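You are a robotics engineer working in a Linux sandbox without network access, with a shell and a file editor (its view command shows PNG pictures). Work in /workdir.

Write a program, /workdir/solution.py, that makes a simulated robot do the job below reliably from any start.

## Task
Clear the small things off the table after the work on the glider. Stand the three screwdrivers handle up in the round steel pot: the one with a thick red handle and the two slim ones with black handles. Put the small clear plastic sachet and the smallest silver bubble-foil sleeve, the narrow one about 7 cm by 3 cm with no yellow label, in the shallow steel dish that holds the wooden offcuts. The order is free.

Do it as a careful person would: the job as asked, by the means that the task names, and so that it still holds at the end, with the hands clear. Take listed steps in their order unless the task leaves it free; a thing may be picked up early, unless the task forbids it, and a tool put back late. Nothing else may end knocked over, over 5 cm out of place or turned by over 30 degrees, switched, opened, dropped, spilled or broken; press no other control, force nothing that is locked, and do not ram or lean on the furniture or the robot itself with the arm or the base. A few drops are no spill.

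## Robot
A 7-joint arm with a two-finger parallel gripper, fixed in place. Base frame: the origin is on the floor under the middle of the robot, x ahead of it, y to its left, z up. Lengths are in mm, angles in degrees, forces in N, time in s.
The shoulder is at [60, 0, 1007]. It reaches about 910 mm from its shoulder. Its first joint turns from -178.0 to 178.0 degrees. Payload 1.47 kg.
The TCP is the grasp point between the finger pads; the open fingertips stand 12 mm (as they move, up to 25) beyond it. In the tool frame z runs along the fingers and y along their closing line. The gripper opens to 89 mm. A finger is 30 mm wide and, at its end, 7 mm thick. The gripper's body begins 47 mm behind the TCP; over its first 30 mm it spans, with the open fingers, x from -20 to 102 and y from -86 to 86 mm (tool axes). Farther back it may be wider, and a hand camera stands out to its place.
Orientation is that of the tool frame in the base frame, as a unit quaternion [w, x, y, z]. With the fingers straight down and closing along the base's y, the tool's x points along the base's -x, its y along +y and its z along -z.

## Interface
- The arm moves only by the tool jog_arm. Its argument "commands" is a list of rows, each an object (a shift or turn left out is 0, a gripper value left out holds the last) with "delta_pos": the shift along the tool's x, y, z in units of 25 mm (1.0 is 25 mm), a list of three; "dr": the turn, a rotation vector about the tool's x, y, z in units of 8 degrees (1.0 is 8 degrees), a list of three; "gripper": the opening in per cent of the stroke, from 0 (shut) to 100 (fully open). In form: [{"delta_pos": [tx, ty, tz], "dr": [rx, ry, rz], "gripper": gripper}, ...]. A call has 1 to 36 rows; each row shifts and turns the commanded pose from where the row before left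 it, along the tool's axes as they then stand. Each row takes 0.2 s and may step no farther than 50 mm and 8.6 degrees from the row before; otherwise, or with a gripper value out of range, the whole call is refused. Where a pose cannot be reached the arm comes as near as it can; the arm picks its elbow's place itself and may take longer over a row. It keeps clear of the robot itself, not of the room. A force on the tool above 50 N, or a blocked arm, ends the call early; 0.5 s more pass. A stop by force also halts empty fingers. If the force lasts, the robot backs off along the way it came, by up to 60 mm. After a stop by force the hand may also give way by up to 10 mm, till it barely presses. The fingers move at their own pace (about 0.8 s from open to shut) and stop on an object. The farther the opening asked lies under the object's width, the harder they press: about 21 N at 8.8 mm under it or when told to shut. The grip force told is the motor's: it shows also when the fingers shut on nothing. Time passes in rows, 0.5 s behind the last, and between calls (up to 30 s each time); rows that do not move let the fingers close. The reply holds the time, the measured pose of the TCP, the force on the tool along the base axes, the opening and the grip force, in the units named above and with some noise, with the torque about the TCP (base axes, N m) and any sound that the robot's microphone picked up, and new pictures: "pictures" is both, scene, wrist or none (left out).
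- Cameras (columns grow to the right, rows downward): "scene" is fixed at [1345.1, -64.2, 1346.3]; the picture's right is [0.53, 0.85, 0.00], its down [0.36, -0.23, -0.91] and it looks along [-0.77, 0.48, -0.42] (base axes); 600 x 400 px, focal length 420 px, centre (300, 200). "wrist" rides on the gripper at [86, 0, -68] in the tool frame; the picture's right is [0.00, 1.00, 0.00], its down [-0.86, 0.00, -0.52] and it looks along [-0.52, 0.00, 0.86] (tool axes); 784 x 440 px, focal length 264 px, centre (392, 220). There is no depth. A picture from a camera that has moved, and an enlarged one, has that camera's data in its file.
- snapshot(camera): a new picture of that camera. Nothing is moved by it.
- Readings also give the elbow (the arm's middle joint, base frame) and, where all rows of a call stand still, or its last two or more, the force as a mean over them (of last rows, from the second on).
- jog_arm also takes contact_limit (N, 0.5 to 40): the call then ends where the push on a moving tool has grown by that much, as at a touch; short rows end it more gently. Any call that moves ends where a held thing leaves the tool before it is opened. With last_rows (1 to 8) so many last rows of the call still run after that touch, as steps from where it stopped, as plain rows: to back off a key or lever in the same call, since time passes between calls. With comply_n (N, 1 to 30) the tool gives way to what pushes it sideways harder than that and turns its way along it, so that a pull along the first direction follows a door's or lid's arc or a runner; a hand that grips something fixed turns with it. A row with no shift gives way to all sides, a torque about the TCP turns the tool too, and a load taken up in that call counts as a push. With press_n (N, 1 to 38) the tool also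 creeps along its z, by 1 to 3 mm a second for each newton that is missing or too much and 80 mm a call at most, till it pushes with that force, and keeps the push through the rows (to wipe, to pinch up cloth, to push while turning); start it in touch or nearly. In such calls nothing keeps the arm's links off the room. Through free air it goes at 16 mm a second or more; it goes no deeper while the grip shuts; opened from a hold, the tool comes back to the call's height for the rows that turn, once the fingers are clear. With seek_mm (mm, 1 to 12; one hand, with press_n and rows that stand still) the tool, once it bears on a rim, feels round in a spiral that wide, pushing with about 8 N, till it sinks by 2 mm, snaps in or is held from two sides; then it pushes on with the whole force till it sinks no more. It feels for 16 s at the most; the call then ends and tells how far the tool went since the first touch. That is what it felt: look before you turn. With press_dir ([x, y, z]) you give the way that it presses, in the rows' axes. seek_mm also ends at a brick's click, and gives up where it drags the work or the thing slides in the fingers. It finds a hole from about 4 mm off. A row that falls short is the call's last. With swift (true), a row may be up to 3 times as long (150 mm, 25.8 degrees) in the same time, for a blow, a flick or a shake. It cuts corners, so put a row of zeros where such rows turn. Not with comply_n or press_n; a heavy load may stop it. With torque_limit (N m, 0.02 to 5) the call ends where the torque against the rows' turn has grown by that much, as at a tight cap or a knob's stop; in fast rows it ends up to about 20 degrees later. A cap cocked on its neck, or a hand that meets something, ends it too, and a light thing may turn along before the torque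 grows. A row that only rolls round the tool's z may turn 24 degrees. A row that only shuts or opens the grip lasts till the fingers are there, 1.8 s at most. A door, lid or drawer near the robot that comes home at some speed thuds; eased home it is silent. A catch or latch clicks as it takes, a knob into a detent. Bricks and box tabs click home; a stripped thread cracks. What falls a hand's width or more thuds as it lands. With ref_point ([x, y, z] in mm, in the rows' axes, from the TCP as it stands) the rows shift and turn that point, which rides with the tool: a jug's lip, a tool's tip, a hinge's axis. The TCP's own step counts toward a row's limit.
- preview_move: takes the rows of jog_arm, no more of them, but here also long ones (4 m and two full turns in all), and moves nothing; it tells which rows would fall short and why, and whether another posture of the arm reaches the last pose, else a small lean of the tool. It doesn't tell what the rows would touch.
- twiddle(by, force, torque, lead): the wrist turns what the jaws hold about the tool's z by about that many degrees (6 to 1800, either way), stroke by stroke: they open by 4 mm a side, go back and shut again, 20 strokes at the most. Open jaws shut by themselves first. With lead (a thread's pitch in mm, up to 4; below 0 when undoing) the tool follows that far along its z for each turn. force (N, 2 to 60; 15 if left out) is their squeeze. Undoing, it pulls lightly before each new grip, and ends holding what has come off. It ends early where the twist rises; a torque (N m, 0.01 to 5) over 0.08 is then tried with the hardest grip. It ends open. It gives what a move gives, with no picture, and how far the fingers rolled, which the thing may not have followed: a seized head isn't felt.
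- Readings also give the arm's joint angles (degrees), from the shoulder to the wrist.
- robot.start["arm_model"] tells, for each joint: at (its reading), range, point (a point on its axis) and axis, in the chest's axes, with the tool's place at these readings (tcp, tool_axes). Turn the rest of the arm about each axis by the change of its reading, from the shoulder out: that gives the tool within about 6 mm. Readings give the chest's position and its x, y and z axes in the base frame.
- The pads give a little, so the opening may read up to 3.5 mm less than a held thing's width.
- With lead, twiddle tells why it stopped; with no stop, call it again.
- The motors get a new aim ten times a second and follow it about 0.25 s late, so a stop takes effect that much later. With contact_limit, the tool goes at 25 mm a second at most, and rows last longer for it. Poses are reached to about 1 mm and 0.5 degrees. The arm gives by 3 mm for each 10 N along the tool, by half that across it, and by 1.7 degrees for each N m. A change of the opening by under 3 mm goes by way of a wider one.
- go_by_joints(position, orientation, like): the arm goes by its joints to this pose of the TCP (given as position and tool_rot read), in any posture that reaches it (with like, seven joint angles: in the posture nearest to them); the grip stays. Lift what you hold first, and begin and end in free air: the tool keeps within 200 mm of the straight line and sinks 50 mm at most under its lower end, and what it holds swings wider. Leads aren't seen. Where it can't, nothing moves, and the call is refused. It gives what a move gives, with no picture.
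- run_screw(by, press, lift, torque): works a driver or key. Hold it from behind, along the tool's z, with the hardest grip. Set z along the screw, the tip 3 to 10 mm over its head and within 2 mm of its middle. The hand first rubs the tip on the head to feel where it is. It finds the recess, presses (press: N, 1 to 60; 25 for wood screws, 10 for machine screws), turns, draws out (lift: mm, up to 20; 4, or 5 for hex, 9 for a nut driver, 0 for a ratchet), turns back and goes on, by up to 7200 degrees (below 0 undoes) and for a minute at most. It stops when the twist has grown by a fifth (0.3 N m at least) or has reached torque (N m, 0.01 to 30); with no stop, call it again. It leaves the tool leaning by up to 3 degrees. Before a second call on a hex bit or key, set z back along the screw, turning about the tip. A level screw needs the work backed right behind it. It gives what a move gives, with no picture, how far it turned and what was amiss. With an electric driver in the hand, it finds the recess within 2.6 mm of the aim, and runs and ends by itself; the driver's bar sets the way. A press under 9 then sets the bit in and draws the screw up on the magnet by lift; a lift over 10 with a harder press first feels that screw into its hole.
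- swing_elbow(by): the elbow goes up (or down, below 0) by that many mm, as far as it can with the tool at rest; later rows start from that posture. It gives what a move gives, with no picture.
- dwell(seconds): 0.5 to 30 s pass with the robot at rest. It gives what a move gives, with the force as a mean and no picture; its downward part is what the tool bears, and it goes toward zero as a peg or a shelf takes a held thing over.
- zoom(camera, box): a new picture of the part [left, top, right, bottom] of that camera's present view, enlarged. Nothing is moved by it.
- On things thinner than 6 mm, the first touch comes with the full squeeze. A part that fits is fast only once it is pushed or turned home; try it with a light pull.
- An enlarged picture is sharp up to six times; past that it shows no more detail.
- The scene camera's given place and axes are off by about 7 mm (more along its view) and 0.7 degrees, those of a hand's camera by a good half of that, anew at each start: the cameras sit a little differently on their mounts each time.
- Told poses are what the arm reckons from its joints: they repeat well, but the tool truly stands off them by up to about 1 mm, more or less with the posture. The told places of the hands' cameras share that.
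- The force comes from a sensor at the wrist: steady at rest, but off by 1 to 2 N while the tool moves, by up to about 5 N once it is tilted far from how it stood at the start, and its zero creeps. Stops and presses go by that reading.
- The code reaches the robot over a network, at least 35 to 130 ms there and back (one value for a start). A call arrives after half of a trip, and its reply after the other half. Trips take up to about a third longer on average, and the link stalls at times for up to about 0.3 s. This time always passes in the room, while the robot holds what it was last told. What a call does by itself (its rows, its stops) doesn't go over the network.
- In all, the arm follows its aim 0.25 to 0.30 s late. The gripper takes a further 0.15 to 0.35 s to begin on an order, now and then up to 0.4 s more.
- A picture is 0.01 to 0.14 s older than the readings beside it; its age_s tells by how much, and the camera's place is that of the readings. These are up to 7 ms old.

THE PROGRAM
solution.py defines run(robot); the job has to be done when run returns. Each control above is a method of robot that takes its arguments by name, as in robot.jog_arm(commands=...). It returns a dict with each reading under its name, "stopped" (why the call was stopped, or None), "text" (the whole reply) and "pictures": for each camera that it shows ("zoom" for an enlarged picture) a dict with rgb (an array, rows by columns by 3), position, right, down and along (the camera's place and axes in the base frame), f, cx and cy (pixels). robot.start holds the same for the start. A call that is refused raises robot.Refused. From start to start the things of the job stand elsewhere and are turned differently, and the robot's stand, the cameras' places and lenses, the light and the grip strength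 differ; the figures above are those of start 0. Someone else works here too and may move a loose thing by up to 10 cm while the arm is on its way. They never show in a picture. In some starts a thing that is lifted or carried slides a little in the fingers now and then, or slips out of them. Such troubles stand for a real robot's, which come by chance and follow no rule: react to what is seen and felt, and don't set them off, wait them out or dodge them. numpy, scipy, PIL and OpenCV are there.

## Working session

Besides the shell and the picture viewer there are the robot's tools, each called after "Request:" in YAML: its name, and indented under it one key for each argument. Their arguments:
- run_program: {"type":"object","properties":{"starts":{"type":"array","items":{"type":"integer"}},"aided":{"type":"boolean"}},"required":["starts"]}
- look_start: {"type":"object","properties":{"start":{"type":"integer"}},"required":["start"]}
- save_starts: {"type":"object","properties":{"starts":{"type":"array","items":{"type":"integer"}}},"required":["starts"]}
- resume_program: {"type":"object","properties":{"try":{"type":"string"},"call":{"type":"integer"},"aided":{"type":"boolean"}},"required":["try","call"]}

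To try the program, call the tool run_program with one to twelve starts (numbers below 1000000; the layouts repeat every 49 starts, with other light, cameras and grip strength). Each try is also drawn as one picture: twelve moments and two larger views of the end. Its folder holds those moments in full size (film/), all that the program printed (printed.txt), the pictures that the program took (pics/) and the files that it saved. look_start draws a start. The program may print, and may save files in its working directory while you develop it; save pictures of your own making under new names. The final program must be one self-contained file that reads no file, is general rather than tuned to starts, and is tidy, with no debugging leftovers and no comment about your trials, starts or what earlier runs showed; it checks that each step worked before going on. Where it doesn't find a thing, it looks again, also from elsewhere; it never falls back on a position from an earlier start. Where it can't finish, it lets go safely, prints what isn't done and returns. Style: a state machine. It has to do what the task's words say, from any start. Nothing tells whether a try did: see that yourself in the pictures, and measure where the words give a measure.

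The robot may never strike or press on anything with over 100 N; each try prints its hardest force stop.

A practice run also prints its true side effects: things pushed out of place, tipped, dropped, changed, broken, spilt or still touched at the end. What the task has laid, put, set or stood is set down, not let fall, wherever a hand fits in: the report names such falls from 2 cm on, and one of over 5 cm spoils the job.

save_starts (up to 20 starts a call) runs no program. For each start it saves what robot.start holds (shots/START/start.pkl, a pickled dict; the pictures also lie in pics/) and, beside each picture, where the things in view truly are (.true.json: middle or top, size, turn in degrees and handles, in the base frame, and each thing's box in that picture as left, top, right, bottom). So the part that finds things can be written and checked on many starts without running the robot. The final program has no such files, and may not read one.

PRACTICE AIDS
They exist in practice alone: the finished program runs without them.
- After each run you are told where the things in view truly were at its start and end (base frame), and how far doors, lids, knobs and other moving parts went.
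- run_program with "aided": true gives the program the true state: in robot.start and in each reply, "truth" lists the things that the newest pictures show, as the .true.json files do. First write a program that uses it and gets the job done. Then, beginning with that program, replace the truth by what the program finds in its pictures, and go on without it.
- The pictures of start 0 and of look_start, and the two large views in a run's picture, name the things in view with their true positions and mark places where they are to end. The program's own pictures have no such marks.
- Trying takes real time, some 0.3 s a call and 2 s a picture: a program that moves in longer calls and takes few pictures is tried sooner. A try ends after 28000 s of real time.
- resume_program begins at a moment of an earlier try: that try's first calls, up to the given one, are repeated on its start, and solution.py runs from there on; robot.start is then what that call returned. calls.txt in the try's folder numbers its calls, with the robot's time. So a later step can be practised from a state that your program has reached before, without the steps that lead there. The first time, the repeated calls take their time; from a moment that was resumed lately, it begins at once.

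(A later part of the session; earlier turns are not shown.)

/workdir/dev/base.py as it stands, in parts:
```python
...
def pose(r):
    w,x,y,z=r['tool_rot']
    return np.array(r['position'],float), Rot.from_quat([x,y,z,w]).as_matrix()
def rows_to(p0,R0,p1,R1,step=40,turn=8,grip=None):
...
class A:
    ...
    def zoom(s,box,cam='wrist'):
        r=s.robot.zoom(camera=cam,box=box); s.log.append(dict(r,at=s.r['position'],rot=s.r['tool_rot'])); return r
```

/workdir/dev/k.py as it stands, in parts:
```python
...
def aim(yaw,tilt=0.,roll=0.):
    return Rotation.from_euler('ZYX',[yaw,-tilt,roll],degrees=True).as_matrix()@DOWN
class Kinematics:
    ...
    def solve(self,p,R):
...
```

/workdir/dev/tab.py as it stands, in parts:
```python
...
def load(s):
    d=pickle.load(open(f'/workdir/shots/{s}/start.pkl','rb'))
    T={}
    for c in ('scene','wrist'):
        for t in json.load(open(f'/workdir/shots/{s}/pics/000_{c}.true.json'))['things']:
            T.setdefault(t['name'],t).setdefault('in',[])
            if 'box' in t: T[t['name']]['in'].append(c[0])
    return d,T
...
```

Request:
run_program:
  starts: [0,5,18,29]
  aided: true

```text
start 0: the program ran to its end; ended at 24 s after 10 calls; force stops 0; side effects: none; picture: runs/005_start0/film.png
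truly, at the start (base frame, mm): hex driver middle [589.0, 476.0, 804.0], turned -151.0 degrees; brush pot middle [650.0, 234.0, 840.0], turned 22.0 degrees; foam model stand middle [761.0, 674.0, 943.0], turned -45.0 degrees; precision screwdriver middle [588.0, -24.0, 804.0], turned 39.0 degrees; flat screwdriver middle [487.0, 70.0, 809.0], turned 88.0 degrees; padded propeller sleeve middle [280.0, 583.0, 804.0], turned 69.0 degrees; parts dish middle [396.0, 382.0, 809.0], turned -45.0 degrees; small spares sachet middle [196.0, 441.0, 802.0], turned -86.0 degrees
truly, at the end (base frame, mm): hex driver middle [589.0, 476.0, 804.0], turned -151.0 degrees; brush pot middle [650.0, 234.0, 840.0], turned 22.0 degrees; foam model stand middle [761.0, 674.0, 943.0], turned -45.0 degrees; precision screwdriver middle [588.0, -24.0, 804.0], turned 39.0 degrees; flat screwdriver middle [487.0, 70.0, 809.0], turned 88.0 degrees; padded propeller sleeve middle [280.0, 583.0, 804.0], turned 69.0 degrees; parts dish middle [396.0, 382.0, 809.0], turned -45.0 degrees; small spares sachet middle [196.0, 441.0, 802.0], turned -86.0 degrees; balsa offcut middle [378.0, 414.0, 810.0], turned -125.0 degrees; balsa offcut middle [393.0, 382.0, 810.0], turned -95.0 degrees; balsa offcut middle [408.0, 350.0, 810.0], turned -65.0 degrees

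start 5: the program ran to its end; ended at 22 s after 10 calls; force stops 0; side effects: none; picture: runs/005_start5/film.png
truly, at the start (base frame, mm): hex driver middle [589.0, 476.0, 804.0], turned -151.0 degrees; brush pot middle [575.0, 301.0, 840.0], turned -96.0 degrees; foam model stand middle [761.0, 674.0, 943.0], turned -45.0 degrees; precision screwdriver middle [567.0, 139.0, 804.0], turned -59.0 degrees; flat screwdriver middle [332.0, 172.0, 809.0], turned 172.0 degrees; padded propeller sleeve middle [379.0, 560.0, 804.0], turned -131.0 degrees; parts dish middle [396.0, 382.0, 809.0], turned -45.0 degrees
truly, at the end (base frame, mm): hex driver middle [589.0, 476.0, 804.0], turned -151.0 degrees; brush pot middle [575.0, 301.0, 840.0], turned -96.0 degrees; foam model stand middle [761.0, 674.0, 943.0], turned -45.0 degrees; precision screwdriver middle [567.0, 139.0, 804.0], turned -59.0 degrees; flat screwdriver middle [332.0, 172.0, 809.0], turned 172.0 degrees; padded propeller sleeve middle [379.0, 560.0, 804.0], turned -131.0 degrees; parts dish middle [396.0, 382.0, 809.0], turned -45.0 degrees; small spares sachet middle [171.0, 489.0, 802.0], turned 48.0 degrees; balsa offcut middle [378.0, 414.0, 810.0], turned -125.0 degrees; balsa offcut middle [393.0, 382.0, 810.0], turned -95.0 degrees; balsa offcut middle [408.0, 350.0, 810.0], turned -65.0 degrees

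start 18: the program ran to its end; ended at 21 s after 10 calls; force stops 0; side effects: none; picture: runs/005_start18/film.png
truly, at the start (base frame, mm): hex driver middle [654.0, -80.0, 804.0], turned 164.0 degrees; brush pot middle [528.0, -274.0, 840.0], turned -8.0 degrees; foam model stand middle [915.0, -63.0, 943.0], turned -90.0 degrees; precision screwdriver middle [604.0, -479.0, 804.0], turned 24.0 degrees; flat screwdriver middle [300.0, -159.0, 809.0], turned 103.0 degrees; padded propeller sleeve middle [452.0, 134.0, 804.0], turned -59.0 degrees; parts dish middle [450.0, -10.0, 809.0], turned -90.0 degrees; small spares sachet middle [233.0, 83.0, 802.0], turned 174.0 degrees; balsa offcut middle [436.0, -41.0, 810.0], turned -110.0 degrees
truly, at the end (base frame, mm): hex driver middle [654.0, -80.0, 804.0], turned 164.0 degrees; brush pot middle [528.0, -274.0, 840.0], turned -8.0 degrees; foam model stand middle [915.0, -63.0, 943.0], turned -90.0 degrees; precision screwdriver middle [604.0, -479.0, 804.0], turned 24.0 degrees; flat screwdriver middle [300.0, -159.0, 809.0], turned 103.0 degrees; padded propeller sleeve middle [452.0, 134.0, 804.0], turned -59.0 degrees; parts dish middle [450.0, -10.0, 809.0], turned -90.0 degrees; small spares sachet middle [233.0, 83.0, 802.0], turned 174.0 degrees
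truly, parts that move: starboard aileron turns from -18 (shut) to 18 (open) degrees: 5.5 at the start, 5.5 to 5.5 on the way, 5.5 at the end; port aileron turns from -18 (shut) to 18 (open) degrees: 0 at the start, 0 to 0 on the way, 0 at the end

start 29: the program ran to its end; ended at 22 s after 10 calls; force stops 0; side effects: none; picture: runs/005_start29/film.png
truly, at the start (base frame, mm): hex driver middle [653.0, -130.0, 804.0], turned 164.0 degrees; brush pot middle [537.0, -274.0, 840.0], turned 141.0 degrees; foam model stand middle [915.0, -113.0, 943.0], turned -90.0 degrees; precision screwdriver middle [311.0, -227.0, 804.0], turned 94.0 degrees; flat screwdriver middle [369.0, -261.0, 809.0], turned 106.0 degrees; padded propeller sleeve middle [538.0, 123.0, 804.0], turned -157.0 degrees; parts dish middle [450.0, -60.0, 809.0], turned -90.0 degrees; small spares sachet middle [321.0, 14.0, 802.0], turned 168.0 degrees; balsa offcut middle [448.0, -58.0, 810.0], turned -140.0 degrees; balsa offcut middle [460.0, -25.0, 810.0], turned -170.0 degrees; balsa offcut middle [436.0, -91.0, 810.0], turned -110.0 degrees; port aileron middle [801.0, 59.0, 1086.0], turned to 0.0 degrees (shut -18.0, open 18.0); carbon glider wing middle [819.0, -100.0, 1095.0], turned -90.0 degrees; port servo lead middle [830.0, -124.0, 1096.0]
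truly, at the end (base frame, mm): hex driver middle [653.0, -130.0, 804.0], turned 164.0 degrees; brush pot middle [537.0, -274.0, 840.0], turned 141.0 degrees; foam model stand middle [915.0, -113.0, 943.0], turned -90.0 degrees; precision screwdriver middle [311.0, -227.0, 804.0], turned 94.0 degrees; flat screwdriver middle [369.0, -261.0, 809.0], turned 106.0 degrees; padded propeller sleeve middle [538.0, 123.0, 804.0], turned -157.0 degrees; parts dish middle [450.0, -60.0, 809.0], turned -90.0 degrees; small spares sachet middle [321.0, 14.0, 802.0], turned 168.0 degrees
truly, parts that move: port aileron turns from -18 (shut) to 18 (open) degrees: 0 at the start, 0 to 0 on the way, 0 at the end; starboard aileron turns from -18 (shut) to 18 (open) degrees: 5.5 at the start, 5.5 to 5.5 on the way, 5.5 at the end
```

```bash
cd /workdir; cat runs/005*/printed.txt; python3 -c "
import cv2,numpy as np,pickle
L=pickle.load(open('runs/005_start18/log.pkl','rb'))
ims=[l['pictures']['wrist']['rgb'][:,:,::-1] for l in L]
cv2.imwrite('dev/a.png',np.vstack([np.hstack(ims[i:i+2]) for i in (0,2,4)]))
T={}
import glob
for f in glob.glob('runs/00[345]_start2/log.pkl')+['runs/005_start18/log.pkl']:
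  for l in pickle.load(open(f,'rb')):
    tr=l.get('truth',[])
    for t in tr: T[t['name']]=t
for n,t in T.items(): print(n,t['centre'],t.get('size'),t.get('yaw'))
"
```

```text
hex driver [654.0, -80.0, 804.0] [115.0, 9.0, 8.0] 164.0
brush pot [528.0, -274.0, 840.0] [60.0, 60.0, 80.0] -8.0
foam model stand [915.0, -63.0, 943.0] [489.0, 260.0, 286.0] -90.0
precision screwdriver [604.0, -479.0, 804.0] [125.0, 8.0, 8.0] 24.0
flat screwdriver [300.0, -159.0, 809.0] [155.0, 18.0, 18.0] 103.0
padded propeller sleeve [452.0, 134.0, 804.0] [73.0, 32.0, 9.0] -59.0
parts dish [450.0, -10.0, 809.0] [130.0, 90.0, 18.0] -90.0
small spares sachet [233.0, 83.0, 802.0] [35.0, 36.0, 4.0] 174.0
checker test button [617.0, -580.0, 820.0] None None
hex key holder [671.0, -304.0, 810.0] [55.0, 20.0, 78.0] 102.0
slim hex key [670.0, -295.0, 816.0] [24.0, 5.0, 63.0] 102.0
battery checker [645.0, -580.0, 823.0] [65.0, 110.0, 46.0] -90.0
fine hex key [664.0, -283.0, 820.0] [20.0, 13.0, 55.0] 102.0
small hex key [678.0, -313.0, 816.0] [18.0, 24.0, 81.0] 102.0
finest hex key [660.0, -276.0, 818.0] [19.0, 7.0, 51.0] 102.0
medium hex key [680.0, -306.0, 817.0] [22.0, 28.0, 87.0] 102.0
large hex key [682.0, -305.0, 808.0] [36.0, 10.0, 93.0] 102.0
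balsa offcut [436.0, -41.0, 810.0] [24.0, 14.0, 12.0] -110.0
largest hex key [685.0, -296.0, 808.0] [40.0, 11.0, 101.0] 102.0
starboard aileron [798.0, -209.0, 1086.0] None None
foam crumb [705.0, -133.0, 802.0] None None
padded wing sleeve [716.0, -24.0, 806.0] [379.0, 163.0, 13.0] -90.0
shrink tube offcut [669.0, -5.0, 801.0] [10.0, 8.0, 2.0] -80.0
cable tie offcut [714.0, -180.0, 801.0] [8.0, 57.0, 1.0] -90.0
carbon glider wing [819.0, -50.0, 1095.0] [780.0, 92.0, 23.0] -90.0
padded nose sleeve [771.0, 4.0, 805.0] [112.0, 61.0, 10.0] -90.0
padded tail sleeve [735.0, 112.0, 805.0] [80.0, 52.0, 11.0] -90.0
port aileron [801.0, 109.0, 1086.0] None None
test lead [758.0, 317.0, 802.0] None None
servo tester knob [617.0, 486.0, 826.0] None None
banana plug [694.0, 429.0, 803.0] [40.0, 7.0, 7.0] 107.0
```

View /workdir/dev/a.png

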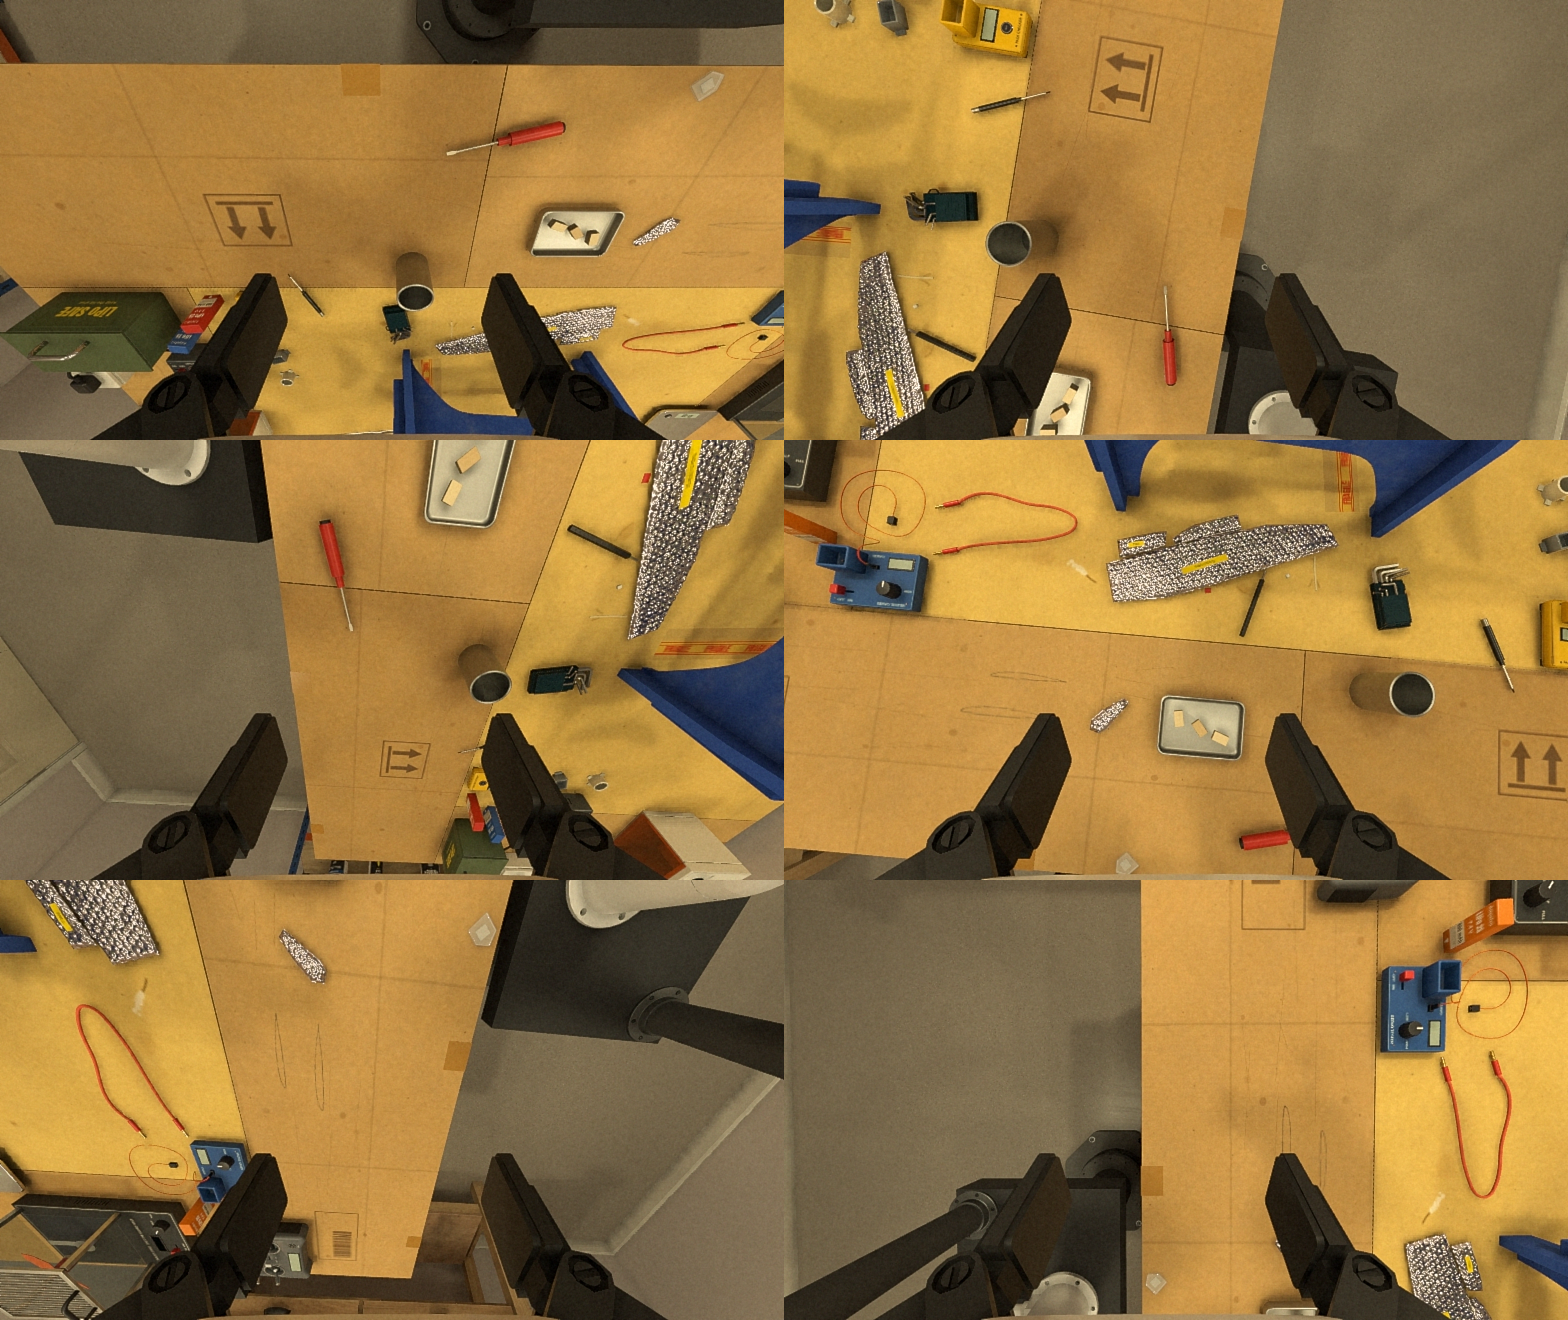

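```bash
cd /workdir; cat > dev/cal.py <<'E'
import sys; sys.path.insert(0,'/workdir/dev')
import numpy as np, cv2, pickle, itertools, time
from scipy.spatial.transform import Rotation
from scipy.optimize import least_squares
from base import pose
class View:
    def __init__(s,c,mount):
        s.rgb=c['rgb']; s.f=c['f']; s.c=np.array([c['cx'],c['cy']])-0.5; s.p0=np.array(c['position']); s.A0=np.c_[c['right'],c['down'],c['along']]; s.mount=mount
        m=np.full(s.rgb.shape[:2],255,np.uint8)
        for sg in(-1,1):
            cv2.fillPoly(m,[np.array([[392+sg*x,y] for x,y in[(85,255),(150,255),(345,440),(85,440)]])],0)
        m[420:]=0
        s.valid=m
    def frame(s,m=None):
        m=s.mount if m is None else m
        return s.p0+s.A0@m[:3], s.A0@Rotation.from_rotvec(m[3:6],degrees=True).as_matrix()
    def H(s,z,o,mm):
        p,A=s.frame(); K=np.array([[s.f,0,s.c[0]],[0,s.f,s.c[1]],[0,0,1]])
        return K@A.T@np.array([[mm,0,o[0]-p[0]],[0,mm,o[1]-p[1]],[0,0,z-p[2]]])
    def ortho(s,z,o,size,mm,img=None):
        H=s.H(z,o,mm); fl=cv2.INTER_LINEAR|cv2.WARP_INVERSE_MAP
        return cv2.warpPerspective(s.rgb if img is None else img,H,size,flags=fl), cv2.warpPerspective(s.valid,H,size,flags=fl)==255
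def calib(L,extra=False):
    mount=np.zeros(6); V=[View(l['pictures']['wrist'],mount) for l in L]
    def detail(v,z,mm):
        im,ok=v.ortho(z,(-100,-800),(int(1100/mm),int(1600/mm)),mm)
        g=np.log(im.astype('f4').mean(2)+10)
        g=cv2.GaussianBlur(g,(0,0),1)-cv2.GaussianBlur(g,(0,0),5)
        return g,cv2.erode(ok.astype('u1'),np.ones((15,15)))>0
    best=[]
    for z in range(650,950,10):
        G=[np.clip(g,-.2,.2)*ok for g,ok in (detail(v,z,5) for v in V)]
        best.append(((sum(G)**2).sum()/sum((g*g).sum() for g in G),z))
    z=max(best)[1]; print('sweep',z,np.round([b[0] for b in best][10:21],2))
    for reach in (14,4):
        mm=1.5; D=[detail(v,z,mm) for v in V]; M=[]; h=12
        for i,j in itertools.combinations(range(len(V)),2):
            ok=cv2.erode((D[i][1]&D[j][1]).astype('u1'),np.ones((2*h+1,)*2),borderValue=0)
            ok[:30]=0;ok[-30:]=0;ok[:,:30]=0;ok[:,-30:]=0
            pts=cv2.goodFeaturesToTrack(np.clip(D[i][0],-.06,.06),120,0.01,14,mask=ok,blockSize=9)
            if pts is None: continue
            for x,y in pts[:,0].astype(int):
                w=h+reach
                r=cv2.matchTemplate(D[j][0][y-w:y+w+1,x-w:x+w+1],D[i][0][y-h:y+h+1,x-h:x+h+1],cv2.TM_CCOEFF_NORMED)
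                b,a=np.unravel_index(r.argmax(),r.shape)
                if r.max()<0.75 or not(0<a<2*reach and 0<b<2*reach): continue
                n=r[b-1:b+2,a-1:a+2].astype(float)
                g=np.array([n[1,2]-n[1,0],n[2,1]-n[0,1]])/2; xy=(n[2,2]+n[0,0]-n[0,2]-n[2,0])/4
                Hs=np.array([[n[1,2]+n[1,0]-2*n[1,1],xy],[xy,n[2,1]+n[0,1]-2*n[1,1]]])
                if np.linalg.eigvalsh(Hs)[1]>-0.02: continue
                d=np.array([a,b])-reach-np.linalg.solve(Hs,g)
                rays=[]
                for v,q in((V[i],np.array([x,y])),(V[j],np.array([x,y])+d)):
                    p,A=v.frame(); rays.append(A.T@(np.r_[q*mm+(-100,-800),z]-p))
                M.append((i,j,*rays))
        I,J,Ra,Rb=map(np.array,zip(*M))
        def res(x):
            F=[v.frame(x) for v in V]; P=np.array([f[0] for f in F]); A=np.array([f[1] for f in F])
            def hit(k,r):
                r=r/r[:,2:]
                if extra: r=r.copy(); r[:,:2]*=(1+x[7]+x[8]*(r[:,:2]**2).sum(1,keepdims=True))
                d=np.einsum('nij,nj->ni',A[k],r); return P[k,:2]+d[:,:2]*((x[6]-P[k,2])/d[:,2])[:,None]
            return hit(I,Ra)-hit(J,Rb)
        x=np.r_[mount,z,[0,0] if extra else []]
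        for sc in (8,4,2,1,.5,.5,.5):
            w=1/(1+(res(x)**2).sum(1)/sc**2)
            x=least_squares(lambda x:np.r_[(res(x)*w[:,None]).ravel(),x[:3]/8,x[3:6]],x).x
        e=np.linalg.norm(res(x),axis=1)
        mount[:]=x[:6]; z=x[6]; print(len(M),(e<.7).sum(),np.round(x,3))
    return V,z
if __name__=='__main__':
  for s in (0,5,18,29):
    L=pickle.load(open(f'runs/005_start{s}/log.pkl','rb')); t=time.time(); calib(L); print(time.time()-t); calib(L,True)
E
python3 dev/cal.py
```

```text
sweep 810 [1.05 1.13 1.23 1.38 1.55 1.7  1.71 1.58 1.41 1.27 1.18]
410 211 [-1.14000e+00 -3.91600e+00  1.19700e+00 -2.33000e-01 -8.10000e-02
  9.20000e-02  8.00355e+02]
388 234 [-1.20800e+00 -4.01000e+00  1.21500e+00 -2.39000e-01 -7.60000e-02
  9.00000e-02  8.00233e+02]
3.3390986919403076
sweep 810 [1.05 1.13 1.23 1.38 1.55 1.7  1.71 1.58 1.41 1.27 1.18]
410 213 [-1.14900e+00 -3.85200e+00  1.44200e+00 -2.27000e-01 -7.90000e-02
  9.00000e-02  8.00431e+02  0.00000e+00  0.00000e+00]
388 233 [-1.23400e+00 -4.02900e+00  1.31600e+00 -2.44000e-01 -7.30000e-02
  8.90000e-02  8.00304e+02  0.00000e+00  0.00000e+00]
sweep 800 [1.16 1.26 1.38 1.53 1.67 1.7  1.55 1.36 1.22 1.13 1.11]
308 138 [-1.87300e+00  1.02700e+00  2.06300e+00 -2.10000e-01  3.60000e-02
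  3.21000e-01  7.99334e+02]
279 139 [-1.83500e+00  1.04800e+00  1.92200e+00 -2.15000e-01  3.30000e-02
  3.18000e-01  7.99604e+02]
3.1402316093444824
sweep 800 [1.16 1.26 1.38 1.53 1.67 1.7  1.55 1.36 1.22 1.13 1.11]
308 139 [-1.93600e+00  7.83000e-01  1.71300e+00 -2.29000e-01  4.40000e-02
  3.17000e-01  7.98973e+02 -2.00000e-03  0.00000e+00]
261 135 [-1.89400e+00  8.18000e-01  1.36400e+00 -2.39000e-01  4.30000e-02
  3.07000e-01  7.99397e+02 -2.00000e-03  0.00000e+00]
sweep 800 [1.09 1.13 1.25 1.42 1.59 1.66 1.58 1.41 1.29 1.19 1.15]
416 185 [ 3.32300e+00 -6.40000e-01 -4.02700e+00  2.80000e-02  2.35000e-01
 -1.48000e-01  8.00639e+02]
382 185 [ 3.34200e+00 -8.31000e-01 -3.97300e+00  1.50000e-02  2.29000e-01
 -1.39000e-01  8.00495e+02]
3.306102752685547
sweep 800 [1.09 1.13 1.25 1.42 1.59 1.66 1.58 1.41 1.29 1.19 1.15]
416 195 [ 3.29000e+00 -4.16000e-01 -2.86100e+00  6.60000e-02  2.40000e-01
 -1.48000e-01  8.00502e+02  4.00000e-03 -1.00000e-03]
381 195 [ 3.29900e+00 -4.32000e-01 -2.39200e+00  6.90000e-02  2.38000e-01
 -1.45000e-01  8.00416e+02  5.00000e-03 -1.00000e-03]
sweep 790 [1.27 1.39 1.51 1.61 1.63 1.55 1.46 1.36 1.27 1.21 1.16]
606 371 [-3.40300e+00  6.52900e+00 -5.01500e+00 -5.50000e-02 -9.00000e-03
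  2.77000e-01  8.00723e+02]
590 403 [-3.4020e+00  6.5050e+00 -4.9100e+00 -5.3000e-02 -9.0000e-03  2.7800e-01
  8.0058e+02]
3.6709983348846436
sweep 790 [1.27 1.39 1.51 1.61 1.63 1.55 1.46 1.36 1.27 1.21 1.16]
606 374 [-3.40200e+00  6.56300e+00 -4.81500e+00 -5.10000e-02 -8.00000e-03
  2.76000e-01  8.00737e+02  0.00000e+00  0.00000e+00]
589 402 [-3.40700e+00  6.58400e+00 -4.72300e+00 -4.70000e-02 -8.00000e-03
  2.78000e-01  8.00696e+02  1.00000e-03 -0.00000e+00]
```

```bash
cd /workdir; (cat dev/base.py dev/k.py; cat <<'E'
def run(robot):
    a=A(robot); K=Kinematics(robot.start)
    a.log.append(dict(robot.start,at=robot.start['position'],rot=robot.start['tool_rot']))
    V=[(-55,400,30,-30),(-40,330,0,-110),(-20,450,35,10),(10,330,25,0),(35,450,35,-10),(50,330,0,110),(65,400,30,30)]
    def goj(p,R):
        q,ok=K.solve(p,R)
        try:
            a.r=robot.go_by_joints(position=p.tolist(),orientation=Rot.from_matrix(R).as_quat()[[3,0,1,2]].tolist(),like=np.degrees(q[0]).tolist())
        except robot.Refused as e:
            print('refused',e)
        a.r=robot.jog_arm(commands=[{}],pictures='wrist')
        a.log.append(dict(a.r,at=a.r['position'],rot=a.r['tool_rot']))
    for az,r,tilt,tw in V:
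        goj(K.shoulder+[r*np.cos(np.radians(az)),r*np.sin(np.radians(az)),110],aim(az+tw,tilt))
    T={t['name']:t for l in a.log for t in l['truth']}
    for n in ['small spares sachet','padded propeller sleeve','parts dish','hex driver','brush pot','flat screwdriver','precision screwdriver']:
        c=np.array(T[n]['centre']); az=np.arctan2(c[1],c[0]-60); r=np.clip(np.hypot(c[0]-60,c[1])-80,280,560)
        goj(np.array([60+r*np.cos(az),r*np.sin(az),1000]),aim(np.degrees(az),25))
        a.log[-1]['target']=n
        cam=a.r['pictures']['wrist']; d=c-cam['position']; z=d@cam['along']
        u,v=cam['cx']+cam['f']*(d@cam['right'])/z,cam['cy']+cam['f']*(d@cam['down'])/z; h=100*cam['f']/z
        a.zoom([int(max(0,u-h)),int(max(0,v-h)),int(min(784,u+h)),int(min(440,v+h))]); a.log[-1]['target']=n
    pickle.dump(a.log,open('log.pkl','wb'))
    if abs(T['small spares sachet']['centre'][0]-233)<2:
        goj(np.array([400,0,1000.]),aim(0,0)); p0,R0=pose(a.r); f=open('prev.txt','w')
        for r in (150,170,190,210,240,280):
          for yaw,tilt in ((0,0),(90,0),(150,0),(0,-10),(0,-20),(45,-20),(150,15),(150,40),(110,40)):
            R=aim(yaw,tilt); p1=np.array([60+r+60,0,1000.]); p2=np.array([60+r,0,890.]); p3=np.array([60+r,0,826.])
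            rows=rows_to(p0,R0,p1,R,100,20)+rows_to(p1,R,p2,R,50)+rows_to(p2,R,p3,R,40)
            print(r,yaw,tilt,len(rows),robot.preview_move(commands=rows)['text'],file=f)
        f.close()
E
) > solution.py
```

```text
(no output)
```

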